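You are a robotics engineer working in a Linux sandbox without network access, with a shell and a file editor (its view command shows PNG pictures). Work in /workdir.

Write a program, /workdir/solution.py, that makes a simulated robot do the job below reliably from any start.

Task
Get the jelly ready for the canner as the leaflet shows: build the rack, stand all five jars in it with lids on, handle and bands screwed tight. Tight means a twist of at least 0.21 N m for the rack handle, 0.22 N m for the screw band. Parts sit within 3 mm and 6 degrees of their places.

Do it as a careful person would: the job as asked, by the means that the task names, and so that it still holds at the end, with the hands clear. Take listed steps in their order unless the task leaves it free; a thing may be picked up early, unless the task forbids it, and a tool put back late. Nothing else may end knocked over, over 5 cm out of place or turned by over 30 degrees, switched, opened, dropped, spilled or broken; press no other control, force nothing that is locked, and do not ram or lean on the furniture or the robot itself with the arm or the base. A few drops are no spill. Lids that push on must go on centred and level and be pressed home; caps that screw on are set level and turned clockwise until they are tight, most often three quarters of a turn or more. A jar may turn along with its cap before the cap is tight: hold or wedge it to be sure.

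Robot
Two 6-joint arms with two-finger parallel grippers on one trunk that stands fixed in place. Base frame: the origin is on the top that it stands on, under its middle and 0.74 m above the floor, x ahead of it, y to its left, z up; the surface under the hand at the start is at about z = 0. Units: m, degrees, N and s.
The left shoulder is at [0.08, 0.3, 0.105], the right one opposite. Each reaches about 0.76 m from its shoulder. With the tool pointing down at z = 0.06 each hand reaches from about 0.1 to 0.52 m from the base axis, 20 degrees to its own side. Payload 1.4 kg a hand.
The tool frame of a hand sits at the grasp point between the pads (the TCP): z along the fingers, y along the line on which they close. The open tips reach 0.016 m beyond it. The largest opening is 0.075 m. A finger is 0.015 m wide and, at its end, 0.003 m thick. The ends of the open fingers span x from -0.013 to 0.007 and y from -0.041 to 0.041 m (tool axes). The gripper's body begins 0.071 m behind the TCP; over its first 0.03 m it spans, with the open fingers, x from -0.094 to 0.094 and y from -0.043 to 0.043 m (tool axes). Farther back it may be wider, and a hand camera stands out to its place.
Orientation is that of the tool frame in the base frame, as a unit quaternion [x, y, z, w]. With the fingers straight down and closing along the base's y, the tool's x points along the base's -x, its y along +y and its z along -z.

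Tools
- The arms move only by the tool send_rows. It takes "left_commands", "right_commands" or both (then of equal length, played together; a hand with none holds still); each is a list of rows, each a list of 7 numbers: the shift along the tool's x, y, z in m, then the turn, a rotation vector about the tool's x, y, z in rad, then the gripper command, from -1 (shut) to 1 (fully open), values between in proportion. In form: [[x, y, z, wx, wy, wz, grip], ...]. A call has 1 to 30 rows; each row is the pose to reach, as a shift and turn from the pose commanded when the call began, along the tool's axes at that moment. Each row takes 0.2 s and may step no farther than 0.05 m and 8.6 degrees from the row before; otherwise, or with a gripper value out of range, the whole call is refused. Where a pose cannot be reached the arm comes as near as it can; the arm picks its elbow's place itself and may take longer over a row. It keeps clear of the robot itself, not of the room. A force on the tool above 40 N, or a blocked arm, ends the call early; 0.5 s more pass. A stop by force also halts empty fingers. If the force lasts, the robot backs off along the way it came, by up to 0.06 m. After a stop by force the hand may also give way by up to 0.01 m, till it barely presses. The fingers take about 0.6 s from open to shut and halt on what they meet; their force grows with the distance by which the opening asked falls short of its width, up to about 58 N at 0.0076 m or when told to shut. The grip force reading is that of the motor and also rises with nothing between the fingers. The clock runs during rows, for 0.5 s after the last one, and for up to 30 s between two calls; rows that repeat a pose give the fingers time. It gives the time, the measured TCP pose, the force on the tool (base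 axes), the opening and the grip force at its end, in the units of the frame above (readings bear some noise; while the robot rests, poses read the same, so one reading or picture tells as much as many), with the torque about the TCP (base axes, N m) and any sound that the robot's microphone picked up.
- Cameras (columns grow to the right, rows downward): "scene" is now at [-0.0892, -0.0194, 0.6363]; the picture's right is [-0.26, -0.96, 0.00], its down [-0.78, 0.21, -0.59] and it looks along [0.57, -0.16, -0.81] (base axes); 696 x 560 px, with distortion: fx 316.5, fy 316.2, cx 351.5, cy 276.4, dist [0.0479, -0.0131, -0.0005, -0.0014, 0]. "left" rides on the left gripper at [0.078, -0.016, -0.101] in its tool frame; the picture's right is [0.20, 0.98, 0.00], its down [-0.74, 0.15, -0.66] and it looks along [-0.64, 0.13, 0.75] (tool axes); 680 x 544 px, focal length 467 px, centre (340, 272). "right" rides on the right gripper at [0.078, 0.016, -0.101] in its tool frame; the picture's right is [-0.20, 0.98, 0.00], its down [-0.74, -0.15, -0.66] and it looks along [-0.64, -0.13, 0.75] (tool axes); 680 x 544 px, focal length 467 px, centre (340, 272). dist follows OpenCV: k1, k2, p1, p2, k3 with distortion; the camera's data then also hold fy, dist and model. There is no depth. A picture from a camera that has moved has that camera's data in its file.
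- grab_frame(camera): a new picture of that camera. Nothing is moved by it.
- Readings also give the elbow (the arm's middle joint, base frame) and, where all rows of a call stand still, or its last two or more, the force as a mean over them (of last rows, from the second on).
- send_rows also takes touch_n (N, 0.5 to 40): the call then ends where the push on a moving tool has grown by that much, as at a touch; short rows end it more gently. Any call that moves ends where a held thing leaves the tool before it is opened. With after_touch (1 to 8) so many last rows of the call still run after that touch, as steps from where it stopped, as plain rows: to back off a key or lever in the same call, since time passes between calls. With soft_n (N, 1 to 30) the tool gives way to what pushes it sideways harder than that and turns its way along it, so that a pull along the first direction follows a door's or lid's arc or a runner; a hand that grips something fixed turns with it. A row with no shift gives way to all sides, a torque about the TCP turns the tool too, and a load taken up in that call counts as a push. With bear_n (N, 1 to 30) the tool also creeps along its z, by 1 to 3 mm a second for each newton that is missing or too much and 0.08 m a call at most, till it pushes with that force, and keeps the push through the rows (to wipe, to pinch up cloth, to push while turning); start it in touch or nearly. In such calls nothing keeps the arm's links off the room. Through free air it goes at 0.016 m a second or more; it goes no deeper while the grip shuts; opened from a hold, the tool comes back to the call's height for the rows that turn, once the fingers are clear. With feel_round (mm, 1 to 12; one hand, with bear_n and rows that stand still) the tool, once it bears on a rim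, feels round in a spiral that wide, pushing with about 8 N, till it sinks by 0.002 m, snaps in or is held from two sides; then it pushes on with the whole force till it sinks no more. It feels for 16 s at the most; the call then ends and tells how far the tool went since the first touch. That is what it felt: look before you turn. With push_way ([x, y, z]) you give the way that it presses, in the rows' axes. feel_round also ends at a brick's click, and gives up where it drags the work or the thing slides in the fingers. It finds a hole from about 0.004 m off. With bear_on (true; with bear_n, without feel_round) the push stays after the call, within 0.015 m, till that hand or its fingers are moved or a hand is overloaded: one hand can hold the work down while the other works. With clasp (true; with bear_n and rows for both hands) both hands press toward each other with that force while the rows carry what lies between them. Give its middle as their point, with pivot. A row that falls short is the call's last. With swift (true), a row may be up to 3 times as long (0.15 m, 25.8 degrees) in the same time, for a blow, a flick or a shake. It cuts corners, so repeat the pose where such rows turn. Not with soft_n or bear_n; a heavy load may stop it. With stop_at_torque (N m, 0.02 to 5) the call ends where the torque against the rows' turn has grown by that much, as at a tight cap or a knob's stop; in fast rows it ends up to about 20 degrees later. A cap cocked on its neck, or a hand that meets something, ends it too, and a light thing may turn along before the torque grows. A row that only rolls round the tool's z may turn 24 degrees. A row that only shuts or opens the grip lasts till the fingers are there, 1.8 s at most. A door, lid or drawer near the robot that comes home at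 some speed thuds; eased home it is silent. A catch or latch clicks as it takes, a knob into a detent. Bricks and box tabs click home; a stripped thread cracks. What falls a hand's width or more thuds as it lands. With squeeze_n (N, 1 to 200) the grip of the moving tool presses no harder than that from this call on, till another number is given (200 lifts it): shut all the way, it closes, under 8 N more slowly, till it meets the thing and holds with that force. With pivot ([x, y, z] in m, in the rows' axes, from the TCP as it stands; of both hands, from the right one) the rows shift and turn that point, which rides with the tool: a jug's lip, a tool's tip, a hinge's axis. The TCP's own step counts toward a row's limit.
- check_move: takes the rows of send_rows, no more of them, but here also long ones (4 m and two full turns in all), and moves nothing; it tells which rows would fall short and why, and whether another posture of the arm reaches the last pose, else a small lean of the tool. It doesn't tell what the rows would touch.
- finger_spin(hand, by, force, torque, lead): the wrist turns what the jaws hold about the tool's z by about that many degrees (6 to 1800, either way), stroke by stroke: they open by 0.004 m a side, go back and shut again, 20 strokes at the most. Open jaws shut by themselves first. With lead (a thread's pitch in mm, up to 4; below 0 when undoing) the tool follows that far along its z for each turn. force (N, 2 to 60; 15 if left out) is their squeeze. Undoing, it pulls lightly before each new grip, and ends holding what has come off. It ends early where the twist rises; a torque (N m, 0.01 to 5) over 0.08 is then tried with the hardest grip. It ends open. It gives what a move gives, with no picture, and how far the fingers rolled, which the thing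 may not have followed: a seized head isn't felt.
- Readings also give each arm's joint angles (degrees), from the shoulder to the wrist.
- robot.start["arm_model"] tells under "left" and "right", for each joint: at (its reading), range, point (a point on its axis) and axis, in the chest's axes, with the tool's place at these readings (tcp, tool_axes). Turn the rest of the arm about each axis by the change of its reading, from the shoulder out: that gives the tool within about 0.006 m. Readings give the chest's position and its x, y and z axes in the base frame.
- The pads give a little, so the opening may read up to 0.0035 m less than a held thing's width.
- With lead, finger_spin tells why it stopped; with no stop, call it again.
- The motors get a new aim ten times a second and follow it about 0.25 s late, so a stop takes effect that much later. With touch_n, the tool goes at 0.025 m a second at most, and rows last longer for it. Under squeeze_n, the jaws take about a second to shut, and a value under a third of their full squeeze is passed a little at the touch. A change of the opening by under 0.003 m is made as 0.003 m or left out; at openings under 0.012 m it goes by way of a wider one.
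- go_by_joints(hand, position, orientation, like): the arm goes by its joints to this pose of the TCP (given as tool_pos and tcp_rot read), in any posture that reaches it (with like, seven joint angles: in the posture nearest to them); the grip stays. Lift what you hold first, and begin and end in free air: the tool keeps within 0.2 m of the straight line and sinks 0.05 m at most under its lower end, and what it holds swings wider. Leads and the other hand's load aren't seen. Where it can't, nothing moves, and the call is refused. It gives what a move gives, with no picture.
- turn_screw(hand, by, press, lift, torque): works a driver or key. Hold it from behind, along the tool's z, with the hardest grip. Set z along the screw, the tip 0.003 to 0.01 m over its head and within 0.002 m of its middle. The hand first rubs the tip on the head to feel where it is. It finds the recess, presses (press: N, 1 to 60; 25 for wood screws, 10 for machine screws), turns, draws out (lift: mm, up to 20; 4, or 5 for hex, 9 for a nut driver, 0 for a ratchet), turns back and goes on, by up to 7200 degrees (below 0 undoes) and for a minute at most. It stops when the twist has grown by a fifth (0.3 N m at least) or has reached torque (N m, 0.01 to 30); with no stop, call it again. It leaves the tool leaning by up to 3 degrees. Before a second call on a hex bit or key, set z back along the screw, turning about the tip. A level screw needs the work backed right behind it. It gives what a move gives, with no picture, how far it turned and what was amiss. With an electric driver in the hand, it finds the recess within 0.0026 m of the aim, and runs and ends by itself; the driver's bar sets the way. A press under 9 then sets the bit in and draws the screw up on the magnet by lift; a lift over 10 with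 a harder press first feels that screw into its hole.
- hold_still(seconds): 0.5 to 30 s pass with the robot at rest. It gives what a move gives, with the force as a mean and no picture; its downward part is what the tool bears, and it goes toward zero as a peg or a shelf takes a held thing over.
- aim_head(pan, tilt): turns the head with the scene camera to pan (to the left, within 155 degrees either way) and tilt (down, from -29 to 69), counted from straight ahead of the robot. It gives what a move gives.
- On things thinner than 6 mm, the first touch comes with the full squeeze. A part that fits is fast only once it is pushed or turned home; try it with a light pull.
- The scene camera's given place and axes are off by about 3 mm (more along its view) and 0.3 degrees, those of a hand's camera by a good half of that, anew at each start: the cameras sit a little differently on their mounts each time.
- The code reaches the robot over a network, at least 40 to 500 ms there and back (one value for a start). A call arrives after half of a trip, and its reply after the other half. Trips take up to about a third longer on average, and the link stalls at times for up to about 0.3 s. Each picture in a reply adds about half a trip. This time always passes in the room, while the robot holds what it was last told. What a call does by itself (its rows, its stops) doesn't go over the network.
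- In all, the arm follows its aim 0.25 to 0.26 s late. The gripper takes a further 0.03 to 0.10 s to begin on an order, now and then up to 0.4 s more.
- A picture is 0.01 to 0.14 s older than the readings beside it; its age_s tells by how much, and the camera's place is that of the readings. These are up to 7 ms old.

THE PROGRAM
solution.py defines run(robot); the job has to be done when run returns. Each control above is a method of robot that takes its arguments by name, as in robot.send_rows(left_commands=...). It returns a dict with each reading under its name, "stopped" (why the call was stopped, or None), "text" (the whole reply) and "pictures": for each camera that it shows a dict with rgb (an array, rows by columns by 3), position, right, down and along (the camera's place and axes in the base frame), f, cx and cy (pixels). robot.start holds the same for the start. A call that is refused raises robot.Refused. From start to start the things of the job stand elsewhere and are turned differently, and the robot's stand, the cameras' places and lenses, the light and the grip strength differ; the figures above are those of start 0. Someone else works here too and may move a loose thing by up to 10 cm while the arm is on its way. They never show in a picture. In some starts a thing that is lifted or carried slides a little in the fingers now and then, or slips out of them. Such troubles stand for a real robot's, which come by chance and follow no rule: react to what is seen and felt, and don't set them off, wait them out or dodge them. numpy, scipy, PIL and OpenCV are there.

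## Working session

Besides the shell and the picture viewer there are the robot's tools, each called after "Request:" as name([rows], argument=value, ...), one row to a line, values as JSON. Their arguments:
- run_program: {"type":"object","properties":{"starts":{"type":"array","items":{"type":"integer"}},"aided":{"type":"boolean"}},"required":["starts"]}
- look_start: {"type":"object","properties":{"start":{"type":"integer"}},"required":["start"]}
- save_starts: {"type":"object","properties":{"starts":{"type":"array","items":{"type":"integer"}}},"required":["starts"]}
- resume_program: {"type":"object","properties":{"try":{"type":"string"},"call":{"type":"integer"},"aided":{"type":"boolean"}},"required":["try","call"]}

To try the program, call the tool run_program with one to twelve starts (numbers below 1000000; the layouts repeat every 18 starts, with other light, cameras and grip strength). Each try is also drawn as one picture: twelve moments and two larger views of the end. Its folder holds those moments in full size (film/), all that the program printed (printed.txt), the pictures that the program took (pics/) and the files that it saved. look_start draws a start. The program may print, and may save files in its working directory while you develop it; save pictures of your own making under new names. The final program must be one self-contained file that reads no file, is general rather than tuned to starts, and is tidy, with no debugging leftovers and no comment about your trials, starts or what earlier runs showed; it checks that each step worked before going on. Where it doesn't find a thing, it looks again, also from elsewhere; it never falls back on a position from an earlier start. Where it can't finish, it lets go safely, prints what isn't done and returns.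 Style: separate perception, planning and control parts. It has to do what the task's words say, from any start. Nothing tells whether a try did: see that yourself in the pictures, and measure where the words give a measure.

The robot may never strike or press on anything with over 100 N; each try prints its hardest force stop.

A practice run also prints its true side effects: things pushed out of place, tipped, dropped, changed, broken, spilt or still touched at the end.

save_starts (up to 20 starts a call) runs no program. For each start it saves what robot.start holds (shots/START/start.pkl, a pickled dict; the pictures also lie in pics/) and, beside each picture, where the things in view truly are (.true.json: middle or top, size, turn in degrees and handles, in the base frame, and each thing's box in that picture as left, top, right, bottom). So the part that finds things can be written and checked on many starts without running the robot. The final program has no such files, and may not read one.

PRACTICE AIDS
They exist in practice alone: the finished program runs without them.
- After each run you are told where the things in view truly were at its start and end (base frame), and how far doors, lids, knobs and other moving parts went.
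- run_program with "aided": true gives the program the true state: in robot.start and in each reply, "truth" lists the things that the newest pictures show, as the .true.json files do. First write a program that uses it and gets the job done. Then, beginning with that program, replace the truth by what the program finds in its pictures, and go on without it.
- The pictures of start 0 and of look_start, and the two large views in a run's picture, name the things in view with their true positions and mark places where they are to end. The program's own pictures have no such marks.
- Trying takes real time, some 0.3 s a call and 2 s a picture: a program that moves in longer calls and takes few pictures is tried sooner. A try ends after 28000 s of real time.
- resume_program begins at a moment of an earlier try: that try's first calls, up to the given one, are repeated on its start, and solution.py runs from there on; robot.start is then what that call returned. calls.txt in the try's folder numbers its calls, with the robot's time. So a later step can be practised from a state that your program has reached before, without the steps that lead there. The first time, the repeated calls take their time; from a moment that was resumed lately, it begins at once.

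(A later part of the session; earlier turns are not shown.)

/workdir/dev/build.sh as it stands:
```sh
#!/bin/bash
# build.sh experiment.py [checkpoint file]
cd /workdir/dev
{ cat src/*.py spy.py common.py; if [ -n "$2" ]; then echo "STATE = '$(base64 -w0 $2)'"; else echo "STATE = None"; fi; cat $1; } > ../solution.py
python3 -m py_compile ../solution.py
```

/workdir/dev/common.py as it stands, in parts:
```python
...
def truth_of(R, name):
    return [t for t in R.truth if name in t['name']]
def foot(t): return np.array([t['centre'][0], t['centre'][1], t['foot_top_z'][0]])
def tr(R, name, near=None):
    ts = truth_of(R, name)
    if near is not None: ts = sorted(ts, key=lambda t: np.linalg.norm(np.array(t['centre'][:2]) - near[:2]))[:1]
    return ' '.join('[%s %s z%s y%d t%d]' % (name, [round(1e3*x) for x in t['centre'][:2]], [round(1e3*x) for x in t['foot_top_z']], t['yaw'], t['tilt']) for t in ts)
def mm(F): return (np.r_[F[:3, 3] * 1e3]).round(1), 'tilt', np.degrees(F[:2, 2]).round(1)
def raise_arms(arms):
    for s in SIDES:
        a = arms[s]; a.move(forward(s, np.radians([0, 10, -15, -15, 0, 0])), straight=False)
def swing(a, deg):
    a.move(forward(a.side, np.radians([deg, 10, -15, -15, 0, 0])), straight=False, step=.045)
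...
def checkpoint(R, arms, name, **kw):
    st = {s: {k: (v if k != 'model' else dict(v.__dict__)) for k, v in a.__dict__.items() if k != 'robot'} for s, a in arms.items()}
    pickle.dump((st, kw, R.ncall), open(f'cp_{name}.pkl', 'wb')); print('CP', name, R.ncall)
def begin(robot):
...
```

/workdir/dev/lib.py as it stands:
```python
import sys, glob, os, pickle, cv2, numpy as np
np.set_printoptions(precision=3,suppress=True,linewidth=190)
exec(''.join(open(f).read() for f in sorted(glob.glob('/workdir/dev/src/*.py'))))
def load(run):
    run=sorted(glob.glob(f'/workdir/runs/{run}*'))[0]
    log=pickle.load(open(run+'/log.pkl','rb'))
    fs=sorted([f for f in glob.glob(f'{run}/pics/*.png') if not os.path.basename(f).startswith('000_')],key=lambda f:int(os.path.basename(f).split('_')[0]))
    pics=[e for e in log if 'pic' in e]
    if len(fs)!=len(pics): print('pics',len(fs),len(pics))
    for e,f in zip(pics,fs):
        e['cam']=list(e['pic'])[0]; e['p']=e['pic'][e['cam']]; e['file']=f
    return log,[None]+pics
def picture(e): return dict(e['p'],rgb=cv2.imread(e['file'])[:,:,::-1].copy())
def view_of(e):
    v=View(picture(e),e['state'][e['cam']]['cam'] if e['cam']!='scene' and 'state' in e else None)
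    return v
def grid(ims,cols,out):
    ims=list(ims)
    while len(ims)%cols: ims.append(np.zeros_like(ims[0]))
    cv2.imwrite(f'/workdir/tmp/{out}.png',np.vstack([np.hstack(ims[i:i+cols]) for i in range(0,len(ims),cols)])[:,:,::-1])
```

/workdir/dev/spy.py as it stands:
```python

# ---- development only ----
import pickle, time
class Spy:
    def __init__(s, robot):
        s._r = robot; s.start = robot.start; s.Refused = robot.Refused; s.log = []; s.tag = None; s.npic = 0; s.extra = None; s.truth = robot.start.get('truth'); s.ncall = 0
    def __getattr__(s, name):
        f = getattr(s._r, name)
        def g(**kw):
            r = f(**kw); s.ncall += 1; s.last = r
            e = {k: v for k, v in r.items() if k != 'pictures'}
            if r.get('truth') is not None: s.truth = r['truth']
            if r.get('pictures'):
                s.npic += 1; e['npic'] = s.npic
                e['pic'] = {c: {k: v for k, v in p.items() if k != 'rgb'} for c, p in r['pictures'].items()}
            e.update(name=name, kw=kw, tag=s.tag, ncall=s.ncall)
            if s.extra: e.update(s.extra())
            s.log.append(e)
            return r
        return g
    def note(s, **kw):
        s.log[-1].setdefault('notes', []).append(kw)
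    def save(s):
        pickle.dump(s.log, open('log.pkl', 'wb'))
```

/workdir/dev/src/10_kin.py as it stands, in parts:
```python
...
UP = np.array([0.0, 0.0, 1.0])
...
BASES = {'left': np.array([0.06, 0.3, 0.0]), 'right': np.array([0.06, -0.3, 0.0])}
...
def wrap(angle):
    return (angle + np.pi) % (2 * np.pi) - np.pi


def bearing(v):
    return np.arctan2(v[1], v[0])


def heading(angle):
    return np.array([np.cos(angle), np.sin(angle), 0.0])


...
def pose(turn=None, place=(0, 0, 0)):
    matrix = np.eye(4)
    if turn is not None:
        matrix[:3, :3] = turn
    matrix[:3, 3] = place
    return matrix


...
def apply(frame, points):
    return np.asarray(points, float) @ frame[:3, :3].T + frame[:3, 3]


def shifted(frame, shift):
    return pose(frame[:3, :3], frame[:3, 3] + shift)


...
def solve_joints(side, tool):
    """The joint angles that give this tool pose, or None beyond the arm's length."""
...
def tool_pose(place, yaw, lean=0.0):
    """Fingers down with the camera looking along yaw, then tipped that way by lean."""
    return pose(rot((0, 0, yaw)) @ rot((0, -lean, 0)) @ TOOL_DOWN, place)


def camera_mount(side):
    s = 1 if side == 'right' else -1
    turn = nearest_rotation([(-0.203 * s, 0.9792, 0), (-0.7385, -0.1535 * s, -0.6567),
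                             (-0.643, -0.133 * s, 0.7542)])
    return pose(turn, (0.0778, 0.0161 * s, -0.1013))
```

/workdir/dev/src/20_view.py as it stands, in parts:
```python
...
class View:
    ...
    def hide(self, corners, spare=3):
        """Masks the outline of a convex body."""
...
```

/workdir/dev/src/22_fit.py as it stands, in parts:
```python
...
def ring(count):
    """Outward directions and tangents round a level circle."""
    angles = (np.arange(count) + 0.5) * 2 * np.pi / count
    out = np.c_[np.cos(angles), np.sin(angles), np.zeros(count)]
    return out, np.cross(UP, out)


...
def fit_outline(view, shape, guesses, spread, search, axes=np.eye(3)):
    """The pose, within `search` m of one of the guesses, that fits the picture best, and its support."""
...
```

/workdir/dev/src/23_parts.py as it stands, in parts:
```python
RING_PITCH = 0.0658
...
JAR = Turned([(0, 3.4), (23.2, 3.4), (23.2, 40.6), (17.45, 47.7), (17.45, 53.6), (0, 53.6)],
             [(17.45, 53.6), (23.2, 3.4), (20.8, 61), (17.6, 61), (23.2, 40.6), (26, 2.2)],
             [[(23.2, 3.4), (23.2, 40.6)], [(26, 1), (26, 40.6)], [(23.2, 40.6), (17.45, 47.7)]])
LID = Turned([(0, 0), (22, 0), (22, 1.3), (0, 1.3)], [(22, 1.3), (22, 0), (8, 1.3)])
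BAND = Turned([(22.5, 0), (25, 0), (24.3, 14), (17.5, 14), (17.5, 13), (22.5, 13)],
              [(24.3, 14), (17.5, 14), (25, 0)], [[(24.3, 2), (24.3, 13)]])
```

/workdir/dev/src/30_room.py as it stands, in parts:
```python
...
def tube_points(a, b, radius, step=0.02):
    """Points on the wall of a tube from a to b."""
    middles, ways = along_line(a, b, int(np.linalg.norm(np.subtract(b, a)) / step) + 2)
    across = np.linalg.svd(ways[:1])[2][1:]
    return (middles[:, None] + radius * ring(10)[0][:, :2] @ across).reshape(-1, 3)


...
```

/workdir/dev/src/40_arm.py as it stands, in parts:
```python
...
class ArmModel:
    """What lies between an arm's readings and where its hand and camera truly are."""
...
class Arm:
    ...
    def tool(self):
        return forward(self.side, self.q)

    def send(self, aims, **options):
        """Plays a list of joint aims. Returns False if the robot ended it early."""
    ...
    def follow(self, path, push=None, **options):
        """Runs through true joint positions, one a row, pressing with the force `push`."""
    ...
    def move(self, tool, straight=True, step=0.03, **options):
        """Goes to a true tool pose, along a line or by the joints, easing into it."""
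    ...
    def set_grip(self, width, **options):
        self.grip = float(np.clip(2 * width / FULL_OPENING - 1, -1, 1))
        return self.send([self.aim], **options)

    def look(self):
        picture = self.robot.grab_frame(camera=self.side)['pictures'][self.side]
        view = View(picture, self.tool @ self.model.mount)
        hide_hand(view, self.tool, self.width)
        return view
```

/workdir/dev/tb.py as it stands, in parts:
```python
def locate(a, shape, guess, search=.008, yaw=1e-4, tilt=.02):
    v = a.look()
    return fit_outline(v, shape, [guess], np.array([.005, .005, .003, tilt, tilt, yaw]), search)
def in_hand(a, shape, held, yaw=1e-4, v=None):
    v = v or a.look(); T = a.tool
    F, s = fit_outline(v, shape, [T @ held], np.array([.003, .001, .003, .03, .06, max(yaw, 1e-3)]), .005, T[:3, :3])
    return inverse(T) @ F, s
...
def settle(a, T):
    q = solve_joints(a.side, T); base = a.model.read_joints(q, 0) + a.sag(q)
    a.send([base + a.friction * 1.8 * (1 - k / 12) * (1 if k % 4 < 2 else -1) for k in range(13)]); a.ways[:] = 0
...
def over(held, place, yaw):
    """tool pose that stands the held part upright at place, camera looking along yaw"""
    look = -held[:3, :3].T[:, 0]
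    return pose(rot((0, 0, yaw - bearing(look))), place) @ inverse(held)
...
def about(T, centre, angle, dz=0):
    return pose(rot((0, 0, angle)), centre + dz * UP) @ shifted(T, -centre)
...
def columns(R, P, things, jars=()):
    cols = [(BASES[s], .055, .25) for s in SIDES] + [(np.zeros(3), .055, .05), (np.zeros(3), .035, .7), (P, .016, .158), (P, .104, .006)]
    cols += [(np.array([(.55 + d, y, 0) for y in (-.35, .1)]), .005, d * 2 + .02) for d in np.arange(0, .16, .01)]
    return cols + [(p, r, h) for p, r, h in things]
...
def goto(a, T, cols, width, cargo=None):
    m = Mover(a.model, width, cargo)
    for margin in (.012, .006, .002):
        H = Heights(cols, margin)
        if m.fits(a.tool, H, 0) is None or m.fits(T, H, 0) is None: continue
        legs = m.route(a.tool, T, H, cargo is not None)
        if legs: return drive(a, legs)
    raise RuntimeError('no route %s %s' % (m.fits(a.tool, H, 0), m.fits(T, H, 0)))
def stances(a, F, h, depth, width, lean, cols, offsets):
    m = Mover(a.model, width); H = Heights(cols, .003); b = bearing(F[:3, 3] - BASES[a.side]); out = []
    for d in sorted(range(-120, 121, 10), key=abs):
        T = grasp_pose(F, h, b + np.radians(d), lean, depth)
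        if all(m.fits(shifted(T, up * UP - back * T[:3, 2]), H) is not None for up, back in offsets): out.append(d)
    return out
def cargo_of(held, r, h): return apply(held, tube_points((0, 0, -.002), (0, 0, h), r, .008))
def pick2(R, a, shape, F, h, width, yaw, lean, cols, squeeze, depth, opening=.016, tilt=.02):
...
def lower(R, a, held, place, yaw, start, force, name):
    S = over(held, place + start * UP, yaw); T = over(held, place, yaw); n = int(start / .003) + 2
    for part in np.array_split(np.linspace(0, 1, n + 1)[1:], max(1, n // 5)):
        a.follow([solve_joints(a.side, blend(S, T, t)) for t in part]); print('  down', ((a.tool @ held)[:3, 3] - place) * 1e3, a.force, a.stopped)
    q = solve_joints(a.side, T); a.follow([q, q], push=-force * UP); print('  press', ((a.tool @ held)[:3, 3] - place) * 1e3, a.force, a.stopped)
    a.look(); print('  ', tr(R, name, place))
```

View /workdir/tmp/c1.png

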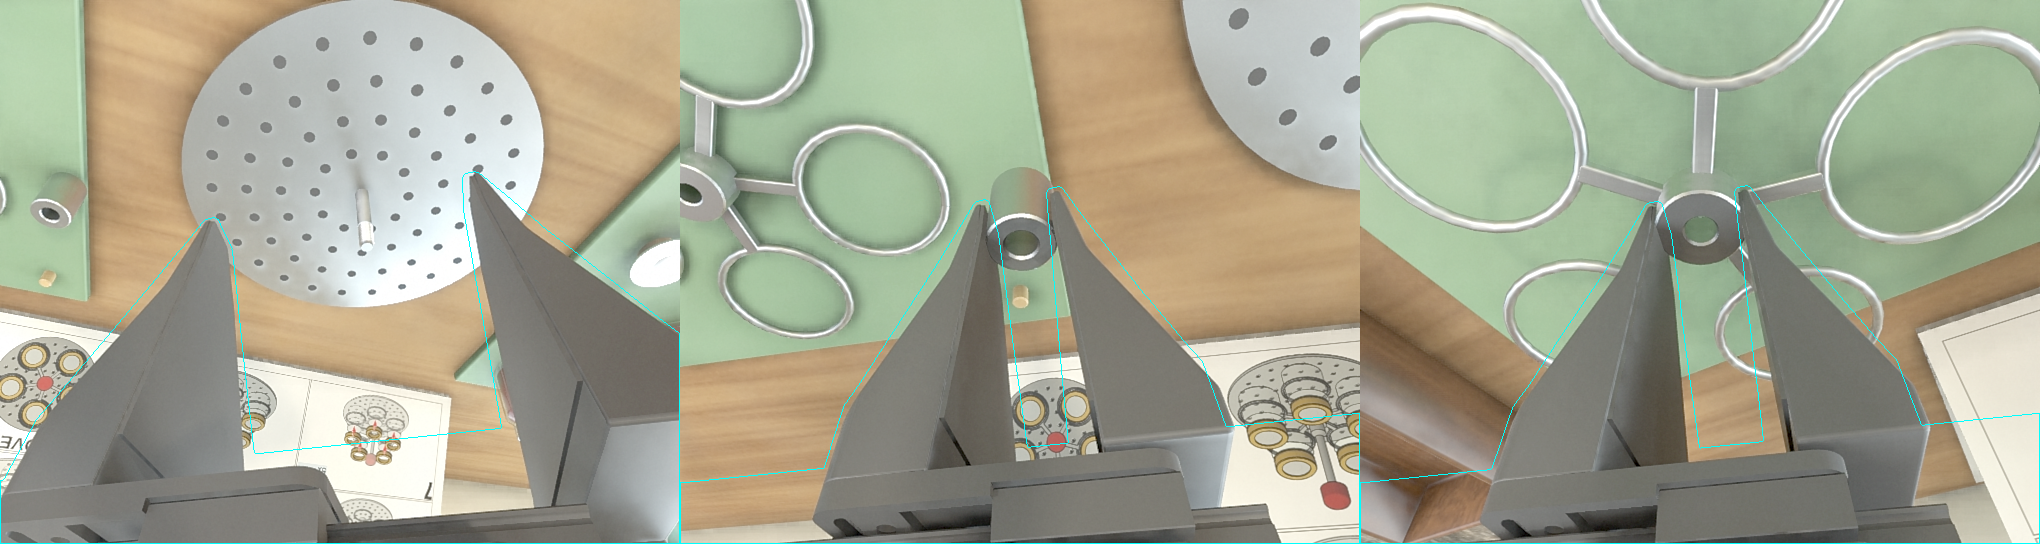

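```bash
cd /workdir/dev; cat > /tmp/o.py <<'E'
exec(open('/workdir/dev/lib.py').read()); exec(open('/workdir/dev/tb.py').read())
class A: side='right'; model=ArmModel('right',camera_mount('right'))
def rng(o):
    o=sorted(o); out=[]; 
    for d in o:
        if out and d-out[-1][1]<=10: out[-1][1]=d
        else: out.append([d,d])
    return ','.join('%d..%d'%tuple(x) for x in out) or '-'
for D in (.32,):
  P=BASES['right']+D*heading(.5)
  for phi in (0,18,36,54,72,90,108,144,180,-36,-72,-90,-108,-144):
    ang=.5+np.pi+np.radians(phi); rings=[P+RING_PITCH*heading(ang+.4*np.pi*k) for k in range(5)]
    cols=[(BASES['right'],.055,.25),(P,.016,.158),(P,.104,.006),(P,.097,.036)]+[(r,.026,.07) for r in rings[1:]]
    print('phi',phi,'band',' | '.join('%d: %s'%(l,rng(stances(A,pose(place=rings[0]+.056*UP),.008,.011,.056,np.radians(l),cols,((0,0),(.012,0))))) for l in (-15,-8,0,10,15,20,25,30,35,40)))
E
python3 /tmp/o.py; cat > t7_.py <<'E'
def curve(R, a, T, P, push, steps, name):
    for d in steps:
        ok = a.follow([solve_joints(a.side, about(T, P, np.radians(-d)))] * 3, push=-push * UP); r = R.last
        odd = [l for l in r['text'].split('\n') if not l.startswith(('left','right','chest','head','t:','taken'))]
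        a.look(); print('  %d got %.1f Tz %.2f Fz %.1f dz %.1f' % (d, np.degrees(wrap(bearing(a.tool[:3, 1]) - bearing(T[:3, 1]))), a.torque[2], a.force[2], 1e3 * (a.tool[2, 3] - T[2, 3])), tr(R, name, P), tr(R, 'jelly', P)[-12:], odd)
def run(robot):
    R, arms, kw = begin(robot); P, ringp, J, things = (kw[k] for k in ('P', 'ringp', 'J', 'things')); a = arms['right']
    try:
        b = lambda p: bearing(p - BASES[a.side]); b0 = b(P)
        R.tag = 'lid'; cols = columns(R, P, things + [(P, .097, .036)]); cols2 = cols + [(J[:3, 3], .026, .068)]
        F = pose(place=(.320, .078, .017)); lean = np.radians(30); top = J[:3, 3] * (1, 1, 0) + .068 * UP
        o1 = stances(a, F, .0007, .012, .06, lean, cols2, ((0, 0), (0, .06), (.02, .01))); o2 = stances(a, pose(place=top), .0007, .012, .056, lean, cols, ((0, 0), (.03, 0))); print(o1, o2)
        held = pick2(R, a, LID, F, .0007, .044, b(F[:3, 3]) + np.radians(o1[0]), lean, cols2, 8, .011); yaw = b(top) + np.radians(-10)
        goto(a, over(held, top + .03 * UP, yaw), cols2, .044, cargo_of(held, .022, .002))
        for it in range(2):
            v = a.look(); held, s = in_hand(a, LID, held, v=v); v.hide(apply(a.tool @ held, ring(20)[0] * .022))
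            J, s2 = fit_outline(v, JAR, [J], np.array([.003, .003, .002, .01, .01, 1e-4]), .004); top = apply(J, (0, 0, .0615))
            print(' over', *mm(J), round(s2, 2), ((a.tool @ held)[:3, 3] - top) * 1e3, np.degrees((a.tool @ held)[:2, 2]), round(s, 2), tr(R, 'lid', top), tr(R, 'jelly', top))
            if it == 0: settle(a, over(held, top + .008 * UP, yaw))
        lower(R, a, held, top, yaw, .008, 2, 'lid')
        a.follow([a.q], push=np.zeros(3)); a.set_grip(.056); a.move(shifted(a.tool, -.03 * a.tool[:3, 2]), step=.015)
        L, s = locate(a, LID, pose(place=top)); print(' lid', *mm(L), round(s, 2), tr(R, 'lid', top), tr(R, 'jelly', top))
        checkpoint(R, arms, 'lid', P=P, ringp=ringp, J=J, L=L, things=things)
        R.tag = 'band'; F = pose(place=(.198, -.343, .008)); lean = np.radians(32)
        goto(a, tool_pose((.27, -.33, .12), b(F[:3, 3]), 0), cols2, .06); a.look(); print(tr(R, 'band'))
        t = sorted([t for t in truth_of(R, 'band') if t['tilt'] < 3], key=lambda t: -t['centre'][0])[0]; F = pose(place=foot(t) - (.002, 0, 0))
        o1 = stances(a, F, .008, .011, .066, lean, cols2, ((0, 0), (0, .06), (.02, .01))); print(o1)
        held = pick2(R, a, BAND, F, .008, .05, b(F[:3, 3]) + np.radians(o1[0]), lean, cols2, 30, .011)
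        yaw = b(top) + np.radians(10)
        goto(a, over(held, top + .03 * UP, yaw), cols2, .05, cargo_of(held, .025, .014))
        for it in range(2):
            v = a.look(); held, s = in_hand(a, BAND, held, v=v); v.hide(apply(a.tool @ held, tube_points((0, 0, -.003), (0, 0, .017), .026)))
            L2, s2 = fit_outline(v, LID, [L], np.array([.003, .003, .002, .01, .01, 1e-4]), .004)
            if s2 > .5: L = L2
            top = L[:3, 3]
            print(' over', *mm(L2), round(s2, 2), ((a.tool @ held)[:3, 3] - top) * 1e3, np.degrees((a.tool @ held)[:2, 2]), round(s, 2), tr(R, 'band', top), tr(R, 'lid', top))
            if it == 0: settle(a, over(held, top + .008 * UP, yaw))
        lower(R, a, held, top - .008 * UP, yaw, .016, 4, 'band'); print(tr(R, 'lid', top))
        checkpoint(R, arms, 'band', P=P, ringp=ringp, J=J, L=L, things=things, held=held)
        curve(R, a, a.tool, top, 5, (10, 20, 30, 40), 'band')
    finally:
        R.save()
E
cat tb.py t7_.py > t7.py; ./build.sh t7.py ../runs/021_start2/cp_jar.pkl
```

```text
phi 0 band -15: -120..-100,100..120 | -8: -120..-100,110..120 | 0: -120..-110,120..120 | 10: - | 15: - | 20: - | 25: -10..10 | 30: -20..20 | 35: -40..30 | 40: -50..50
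phi 18 band -15: -120..-80,120..120 | -8: -120..-80 | 0: -120..-90 | 10: -110..-110 | 15: - | 20: - | 25: 20..30 | 30: 10..40 | 35: -10..60 | 40: -30..70
phi 36 band -15: -120..-50 | -8: -120..-60 | 0: -120..-70 | 10: -110..-90 | 15: -110..-100 | 20: -110..-110 | 25: 40..50 | 30: 30..60 | 35: 10..80 | 40: 0..90
phi 54 band -15: -120..-30 | -8: -120..-40 | 0: -120..-50 | 10: -110..-70 | 15: -100..-80 | 20: -90..-90 | 25: 60..70 | 30: 50..80 | 35: 30..90 | 40: 10..90
phi 72 band -15: -120..-20 | -8: -120..-20 | 0: -120..-30 | 10: -110..-50 | 15: -110..-110,-80..-60 | 20: -80..-70 | 25: 80..90 | 30: 60..100 | 35: 50..100 | 40: 30..90
phi 90 band -15: -120..-40 | -8: -120..-10 | 0: -120..-10 | 10: -110..-30 | 15: -110..-90,-70..-40 | 20: -100..-100,-60..-60 | 25: 100..100 | 30: 80..100 | 35: 70..100 | 40: 50..90
phi 108 band -15: -120..-50 | -8: -120..10 | 0: -120..0 | 10: -110..-10 | 15: -100..-70,-50..-30 | 20: -80..-80,-40..-40 | 25: - | 30: 100..100 | 35: 80..100 | 40: 70..90
phi 144 band -15: -110..-60 | -8: -100..-40,40..40 | 0: -90..30 | 10: -80..20 | 15: -70..-40,-20..0 | 20: -50..-50,-10..-10 | 25: - | 30: - | 35: - | 40: -
phi 180 band -15: -80..-70,70..80 | -8: -70..-50,50..70 | 0: -60..60 | 10: -50..50 | 15: -40..-10,10..40 | 20: -20..-20,20..20 | 25: - | 30: - | 35: - | 40: -
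phi -36 band -15: 50..120 | -8: 60..120 | 0: 70..120 | 10: 90..110 | 15: 100..110 | 20: 110..110 | 25: -50..-40 | 30: -60..-20 | 35: -80..-10 | 40: -90..10
phi -72 band -15: 20..120 | -8: 20..120 | 0: 30..120 | 10: 50..110 | 15: 60..80,110..110 | 20: 70..80 | 25: -90..-80 | 30: -100..-70 | 35: -100..-50 | 40: -90..-30
phi -90 band -15: 40..120 | -8: 0..120 | 0: 10..120 | 10: 30..110 | 15: 40..60,90..110 | 20: 60..60,100..100 | 25: -100..-100 | 30: -100..-80 | 35: -100..-70 | 40: -90..-50
phi -108 band -15: 50..120 | -8: -10..120 | 0: 0..120 | 10: 20..110 | 15: 30..50,70..100 | 20: 40..40,80..90 | 25: - | 30: -100..-100 | 35: -100..-80 | 40: -90..-70
phi -144 band -15: 60..110 | -8: -40..-40,40..100 | 0: -30..90 | 10: -20..80 | 15: 0..20,40..60 | 20: 10..10,50..50 | 25: - | 30: - | 35: - | 40: -
```

Request:
resume_program(try="021_start2", call=178, aided=true)

```text
start 2: the program crashed; ended at 363 s after 23 calls; force stops 0; side effects: none; picture: runs/023_start2/film.png
truly, at the start (base frame, m): canning rack plate middle [0.345, -0.128, 0.026], turned -2.0 degrees; rack spacer middle [0.394, -0.289, 0.021], turned 89.0 degrees; jar divider middle [0.396, -0.416, 0.015], turned -90.0 degrees; small jelly jar middle [0.472, 0.253, 0.039], turned -90.0 degrees; flat jar lid middle [0.397, 0.077, 0.019], turned -90.0 degrees; small jelly jar middle [0.472, 0.165, 0.039], turned -90.0 degrees; flat jar lid middle [0.322, 0.253, 0.019], turned -90.0 degrees; small jelly jar middle [0.472, 0.077, 0.039], turned -90.0 degrees; flat jar lid middle [0.322, 0.165, 0.019], turned -90.0 degrees; small jelly jar middle [0.397, 0.253, 0.039], turned -90.0 degrees; flat jar lid middle [0.322, 0.077, 0.019], turned -90.0 degrees; small jelly jar middle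 [0.397, 0.165, 0.039], turned -90.0 degrees; flat jar lid middle [0.247, 0.253, 0.019], turned -90.0 degrees; rack handle middle [0.476, -0.528, 0.064], turned -90.0 degrees; screw band middle [0.199, 0.17, 0.012], turned 175.0 degrees; screw band middle [0.15, 0.085, 0.007], turned -103.0 degrees
truly, at the end (base frame, m): canning rack plate middle [0.344, -0.129, 0.026], turned -1.0 degrees; rack spacer middle [0.344, -0.129, 0.019], turned 120.0 degrees; jar divider middle [0.347, -0.124, 0.039], turned -36.0 degrees; small jelly jar middle [0.472, 0.253, 0.039], turned -90.0 degrees; flat jar lid middle [0.396, 0.076, 0.019], turned -90.0 degrees; small jelly jar middle [0.472, 0.165, 0.039], turned -90.0 degrees; flat jar lid middle [0.322, 0.253, 0.019], turned -90.0 degrees; small jelly jar middle [0.28, -0.15, 0.037], turned -101.0 degrees; flat jar lid middle [0.322, 0.165, 0.019], turned -90.0 degrees; small jelly jar middle [0.397, 0.253, 0.039], turned -90.0 degrees; flat jar lid middle [0.28, -0.15, 0.068], turned -121.0 degrees; small jelly jar middle [0.397, 0.165, 0.039], turned -90.0 degrees; flat jar lid middle [0.247, 0.253, 0.019], turned -90.0 degrees; rack handle middle [0.344, -0.129, 0.102], turned -42.0 degrees; screw band middle [0.199, 0.17, 0.012], turned 175.0 degrees; screw band middle [0.15, 0.085, 0.007], turned -103.0 degrees
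[0, -10, 10, -20, 20, -30, 30, -40, 40, -50, 50, -60, 60, -70, 70, -80, 80] [0, -10, 10, -20, 20, -30, -40, -50]
 seen [319.5  77.9  20.2] tilt [-0.1 -0.5] 0.65
 seen [318.8  79.   21.1] tilt [-0.1 -0.7] 0.66
 at [ 0.3 -0.3  1.9]
 grip 0.0426 10.6 None [1.7 2.9 2.4]
 held [ 3.4 -0.7 -0.4] [-0.   0.3  0. ] 0.66 None
 over [ 277.9 -148.3    7. ] tilt [-0.2 -0.1] 0.67 [-0.8  0.5 30.1] [0.2 0.3] 0.8 [lid [279, -149] z[96, 101] y-121 t1] [jelly [280, -149] z[6, 68] y-99 t0]
 over [ 278.3 -149.3    7.2] tilt [-0.1 -0. ] 0.56 [0.7 0.9 7.8] [-0.3 -0.9] 0.56 [lid [280, -149] z[73, 79] y-121 t2] [jelly [281, -149] z[6, 68] y-99 t0]
  down [1.2 1.5 1.5] [1.1 0.4 1. ] None
  press [ 0.  -0.2  0. ] [0.8 0.9 2.7] None
   [lid [280, -150] z[65, 70] y-121 t1]
 lid [ 276.6 -149.7   66.1] tilt [ 0.2 -0. ] 0.59 [lid [280, -150] z[66, 70] y-121 t0] [jelly [280, -150] z[6, 68] y-101 t0]
CP lid 199
[band [199, 170] z[0, 25] y175 t13] [band [150, 85] z[0, 14] y-103 t0]
[]
Traceback (most recent call last):
  File "solution.py", line 1075, in run
    held = pick2(R, a, BAND, F, .008, .05, b(F[:3, 3]) + np.radians(o1[0]), lean, cols2, 30, .011)
                                                                    ~~^^^
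IndexError: list index out of range
```

```bash
cd /workdir/dev; python3 - <<'E'
s=open('t7_.py').read()
a=s.index("        R.tag = 'lid'"); b=s.index("        R.tag = 'band'")
s=s[:a]+"        L = shifted(J, .061 * UP); top = L[:3, 3]; cols = columns(R, P, things + [(P, .097, .036)]); cols2 = cols + [(J[:3, 3], .026, .068)]\n"+s[b:]
s=s.replace("goto(a, tool_pose((.27, -.33, .12), b(F[:3, 3]), 0), cols2, .06); a.look(); print(tr(R, 'band'))","goto(a, tool_pose((.24, -.40, .12), -.5, 0), cols2, .06); a.look(); print(tr(R, 'band'))")
open('t8_.py','w').write(s)
E
cat tb.py t8_.py > t8.py; ./build.sh t8.py ../runs/023_start2/cp_lid.pkl
```

```text
(no output)
```

Request:
resume_program(try="023_start2", call=199, aided=true)

```text
start 2: the program crashed; ended at 364 s after 2 calls; force stops 0; side effects: none; picture: runs/024_start2/film.png
truly, at the start (base frame, m): canning rack plate middle [0.345, -0.128, 0.026], turned -2.0 degrees; rack spacer middle [0.394, -0.289, 0.021], turned 89.0 degrees; jar divider middle [0.396, -0.416, 0.015], turned -90.0 degrees; small jelly jar middle [0.472, 0.253, 0.039], turned -90.0 degrees; flat jar lid middle [0.397, 0.077, 0.019], turned -90.0 degrees; small jelly jar middle [0.472, 0.165, 0.039], turned -90.0 degrees; flat jar lid middle [0.322, 0.253, 0.019], turned -90.0 degrees; small jelly jar middle [0.472, 0.077, 0.039], turned -90.0 degrees; flat jar lid middle [0.322, 0.165, 0.019], turned -90.0 degrees; small jelly jar middle [0.397, 0.253, 0.039], turned -90.0 degrees; flat jar lid middle [0.322, 0.077, 0.019], turned -90.0 degrees; small jelly jar middle [0.397, 0.165, 0.039], turned -90.0 degrees; flat jar lid middle [0.247, 0.253, 0.019], turned -90.0 degrees; rack handle middle [0.476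, -0.528, 0.064], turned -90.0 degrees; screw band middle [0.199, 0.17, 0.012], turned 175.0 degrees; screw band middle [0.15, 0.085, 0.007], turned -103.0 degrees
truly, at the end (base frame, m): canning rack plate middle [0.344, -0.129, 0.026], turned -1.0 degrees; rack spacer middle [0.344, -0.129, 0.019], turned 120.0 degrees; jar divider middle [0.347, -0.124, 0.039], turned -36.0 degrees; small jelly jar middle [0.472, 0.253, 0.039], turned -90.0 degrees; flat jar lid middle [0.396, 0.076, 0.019], turned -90.0 degrees; small jelly jar middle [0.472, 0.165, 0.039], turned -90.0 degrees; flat jar lid middle [0.322, 0.253, 0.019], turned -90.0 degrees; small jelly jar middle [0.28, -0.15, 0.037], turned -101.0 degrees; flat jar lid middle [0.322, 0.165, 0.019], turned -90.0 degrees; small jelly jar middle [0.397, 0.253, 0.039], turned -90.0 degrees; flat jar lid middle [0.28, -0.15, 0.068], turned -121.0 degrees; small jelly jar middle [0.397, 0.165, 0.039], turned -90.0 degrees; flat jar lid middle [0.247, 0.253, 0.019], turned -90.0 degrees; rack handle middle [0.344, -0.129, 0.102], turned -42.0 degrees; screw band middle [0.199, 0.17, 0.012], turned 175.0 degrees; screw band middle [0.15, 0.085, 0.007], turned -103.0 degrees
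[band [199, 170] z[0, 25] y175 t13] [band [150, 85] z[0, 14] y-103 t0]
[]
Traceback (most recent call last):
  File "solution.py", line 1062, in run
    held = pick2(R, a, BAND, F, .008, .05, b(F[:3, 3]) + np.radians(o1[0]), lean, cols2, 30, .011)
                                                                    ~~^^^
IndexError: list index out of range
```

```bash
cd /workdir/dev; python3 - <<'E'
s=open('t8_.py').read()
a=s.index("        t = sorted([t for t in truth_of(R, 'band')"); b=s.index("        o1 = stances(a, F, .008")
s=s[:a]+"        F = pose(place=(.268, -.417, .008))\n"+s[b:]
s=s.replace("b(F[:3, 3]) + np.radians(o1[0])","b(F[:3, 3]) + np.radians((o1+[0])[0])")
open('t8_.py','w').write(s)
E
cat tb.py t8_.py > t8.py; ./build.sh t8.py ../runs/023_start2/cp_lid.pkl
```

```text
(no output)
```

Request:
resume_program(try="023_start2", call=199, aided=true)

```text
start 2: the program ran to its end; ended at 396 s after 27 calls; force stops 0; side effects: jr band3 is still touched; picture: runs/025_start2/film.png
truly, at the start (base frame, m): canning rack plate middle [0.345, -0.128, 0.026], turned -2.0 degrees; rack spacer middle [0.394, -0.289, 0.021], turned 89.0 degrees; jar divider middle [0.396, -0.416, 0.015], turned -90.0 degrees; small jelly jar middle [0.472, 0.253, 0.039], turned -90.0 degrees; flat jar lid middle [0.397, 0.077, 0.019], turned -90.0 degrees; small jelly jar middle [0.472, 0.165, 0.039], turned -90.0 degrees; flat jar lid middle [0.322, 0.253, 0.019], turned -90.0 degrees; small jelly jar middle [0.472, 0.077, 0.039], turned -90.0 degrees; flat jar lid middle [0.322, 0.165, 0.019], turned -90.0 degrees; small jelly jar middle [0.397, 0.253, 0.039], turned -90.0 degrees; flat jar lid middle [0.322, 0.077, 0.019], turned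 -90.0 degrees; small jelly jar middle [0.397, 0.165, 0.039], turned -90.0 degrees; flat jar lid middle [0.247, 0.253, 0.019], turned -90.0 degrees; rack handle middle [0.476, -0.528, 0.064], turned -90.0 degrees; screw band middle [0.199, 0.17, 0.012], turned 175.0 degrees; screw band middle [0.15, 0.085, 0.007], turned -103.0 degrees
truly, at the end (base frame, m): canning rack plate middle [0.344, -0.129, 0.026], turned -1.0 degrees; jar divider middle [0.347, -0.124, 0.039], turned -36.0 degrees; small jelly jar middle [0.472, 0.253, 0.039], turned -90.0 degrees; flat jar lid middle [0.396, 0.076, 0.019], turned -90.0 degrees; small jelly jar middle [0.472, 0.165, 0.039], turned -90.0 degrees; flat jar lid middle [0.322, 0.253, 0.019], turned -90.0 degrees; small jelly jar middle [0.281, -0.148, 0.037], turned -104.0 degrees; flat jar lid middle [0.322, 0.165, 0.019], turned -90.0 degrees; small jelly jar middle [0.397, 0.253, 0.039], turned -90.0 degrees; flat jar lid middle [0.281, -0.149, 0.068], turned -122.0 degrees; small jelly jar middle [0.397, 0.165, 0.039], turned -90.0 degrees; flat jar lid middle [0.247, 0.253, 0.019], turned -90.0 degrees; rack handle middle [0.344, -0.129, 0.102], turned -42.0 degrees; screw band middle [0.199, 0.17, 0.012], turned 175.0 degrees; screw band middle [0.15, 0.085, 0.007], turned -103.0 degrees; screw band middle [0.2, -0.343, 0.015], turned -7.0 degrees
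[band [199, 170] z[0, 25] y175 t13] [band [150, 85] z[0, 14] y-103 t0] [band [200, -343] z[8, 22] y-7 t0]
[-10, -20, 20, -30, 30, -40, 40, -50, 50, -60, 60, -70, 70, -80, 80, -90, 90]
 seen [ 261.6 -414.7    6.2] tilt [0.3 0.2] 0.86
 seen [ 260.9 -415.7    6.3] tilt [0.5 0.2] 0.89
 seen [ 261.7 -413.9    6.9] tilt [0.4 0.4] 0.88
 at [-1.6 -0.4  1.2]
 grip 0.0484 30.8 None [-0.4 -1.4  0.9]
 held [ 1.1 -1.7 -0.7] [-0.3  0.4  0. ] 0.87 None
 over [ 277.7 -148.8   67.8] tilt [-0.1 -0.1] 0.6 [ 1.7 -1.  29.2] [ 0.2 -0.3] 0.77 [band [150, 85] z[0, 14] y-103 t0] [lid [280, -150] z[66, 70] y-121 t0]
 over [ 277.2 -148.2   68. ] tilt [-0.1 -0.1] 0.76 [ 1.2 -1.7  7.3] [0.1 0.1] 0.69 [band [150, 85] z[0, 14] y-103 t0] [lid [280, -150] z[66, 70] y-121 t0]
  down [0.7 0.8 1.6] [1.1 0.  3.8] None
  press [1.2 1.1 1.2] [ 0.8 -0.4  6.7] None
   [band [150, 85] z[0, 14] y-103 t0]
[lid [280, -150] z[65, 70] y-119 t0]
CP band 218
  10 got -10.2 Tz 0.11 Fz 6.7 dz -0.4 [band [150, 85] z[0, 14] y-103 t0] 8] y-102 t0] []
  20 got -20.0 Tz 0.07 Fz 2.9 dz -0.4 [band [150, 85] z[0, 14] y-103 t0] 8] y-103 t0] []
  30 got -29.6 Tz 0.08 Fz 2.9 dz -0.5 [band [150, 85] z[0, 14] y-103 t0] 8] y-104 t0] []
  40 got -40.1 Tz 0.05 Fz 3.0 dz -0.6 [band [150, 85] z[0, 14] y-103 t0] 8] y-104 t0] []
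```

```bash
cd /workdir/dev; sed -i 's/    if len(fs)!=len(pics): print(.*/    fs=fs[len(fs)-len(pics):]/' lib.py; cat > /tmp/o.py <<'E'
exec(open('/workdir/dev/lib.py').read())
log,pics=load('025'); ims=[]
print(len(pics))
for n in (2,4,5,6,7,8):
    im=picture(pics[n])['rgb'][0:340,170:510]; ims.append(cv2.resize(im[::-1,::-1],(600,600),interpolation=cv2.INTER_CUBIC))
grid(ims,3,'c1')
E
python3 /tmp/o.py
```

```text
13
```

View /workdir/tmp/c1.png

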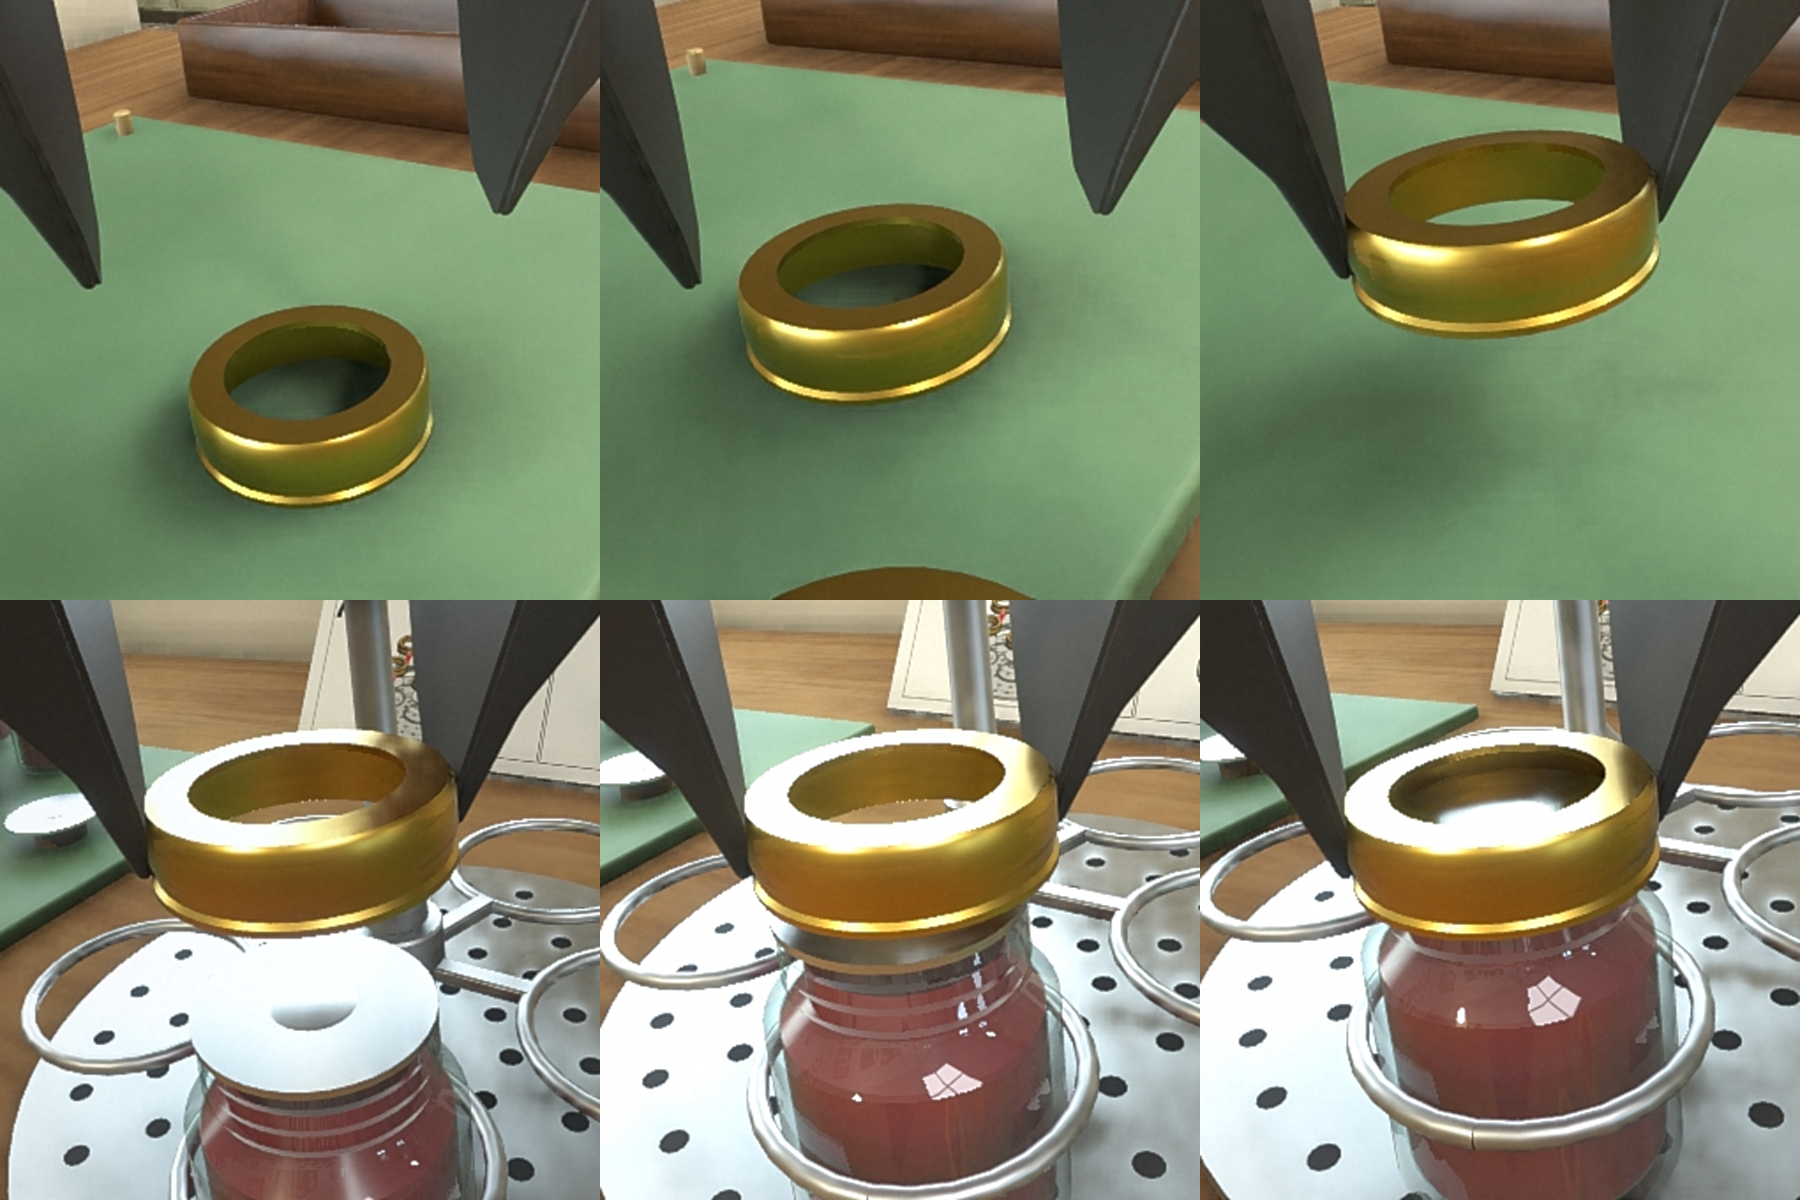

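```bash
cd /workdir/dev; cat > t9_.py <<'E'
def run(robot):
    R, arms, kw = begin(robot); a = arms['right']
    np.set_printoptions(precision=2)
    try:
        raise_arms(arms)
        T = tool_pose((.3, -.2, .09), .4, .3); a.move(T); settle(a, T)
        for j in (3, 4, 0, 1, 2):
            for sign in (1, -1):
                out = []; r0 = a.read.copy(); a0 = a.aim.copy()
                for k in range(22 if sign < 0 else 14):
                    aim = a.aim.copy(); aim[j] += sign * np.radians(.07 if j != 1 else .1); a.send([aim]); out.append(np.degrees(a.read[j] - r0[j]))
                print(j + 1, sign, np.array(out), 'lag', np.degrees(a.aim - a.read)[j].round(2), 'others', np.degrees(a.read - r0))
            settle(a, T)
        swing(a, 0)
    finally:
        R.save()
E
cat tb.py t9_.py > t9.py; ./build.sh t9.py
```

```text
(no output)
```

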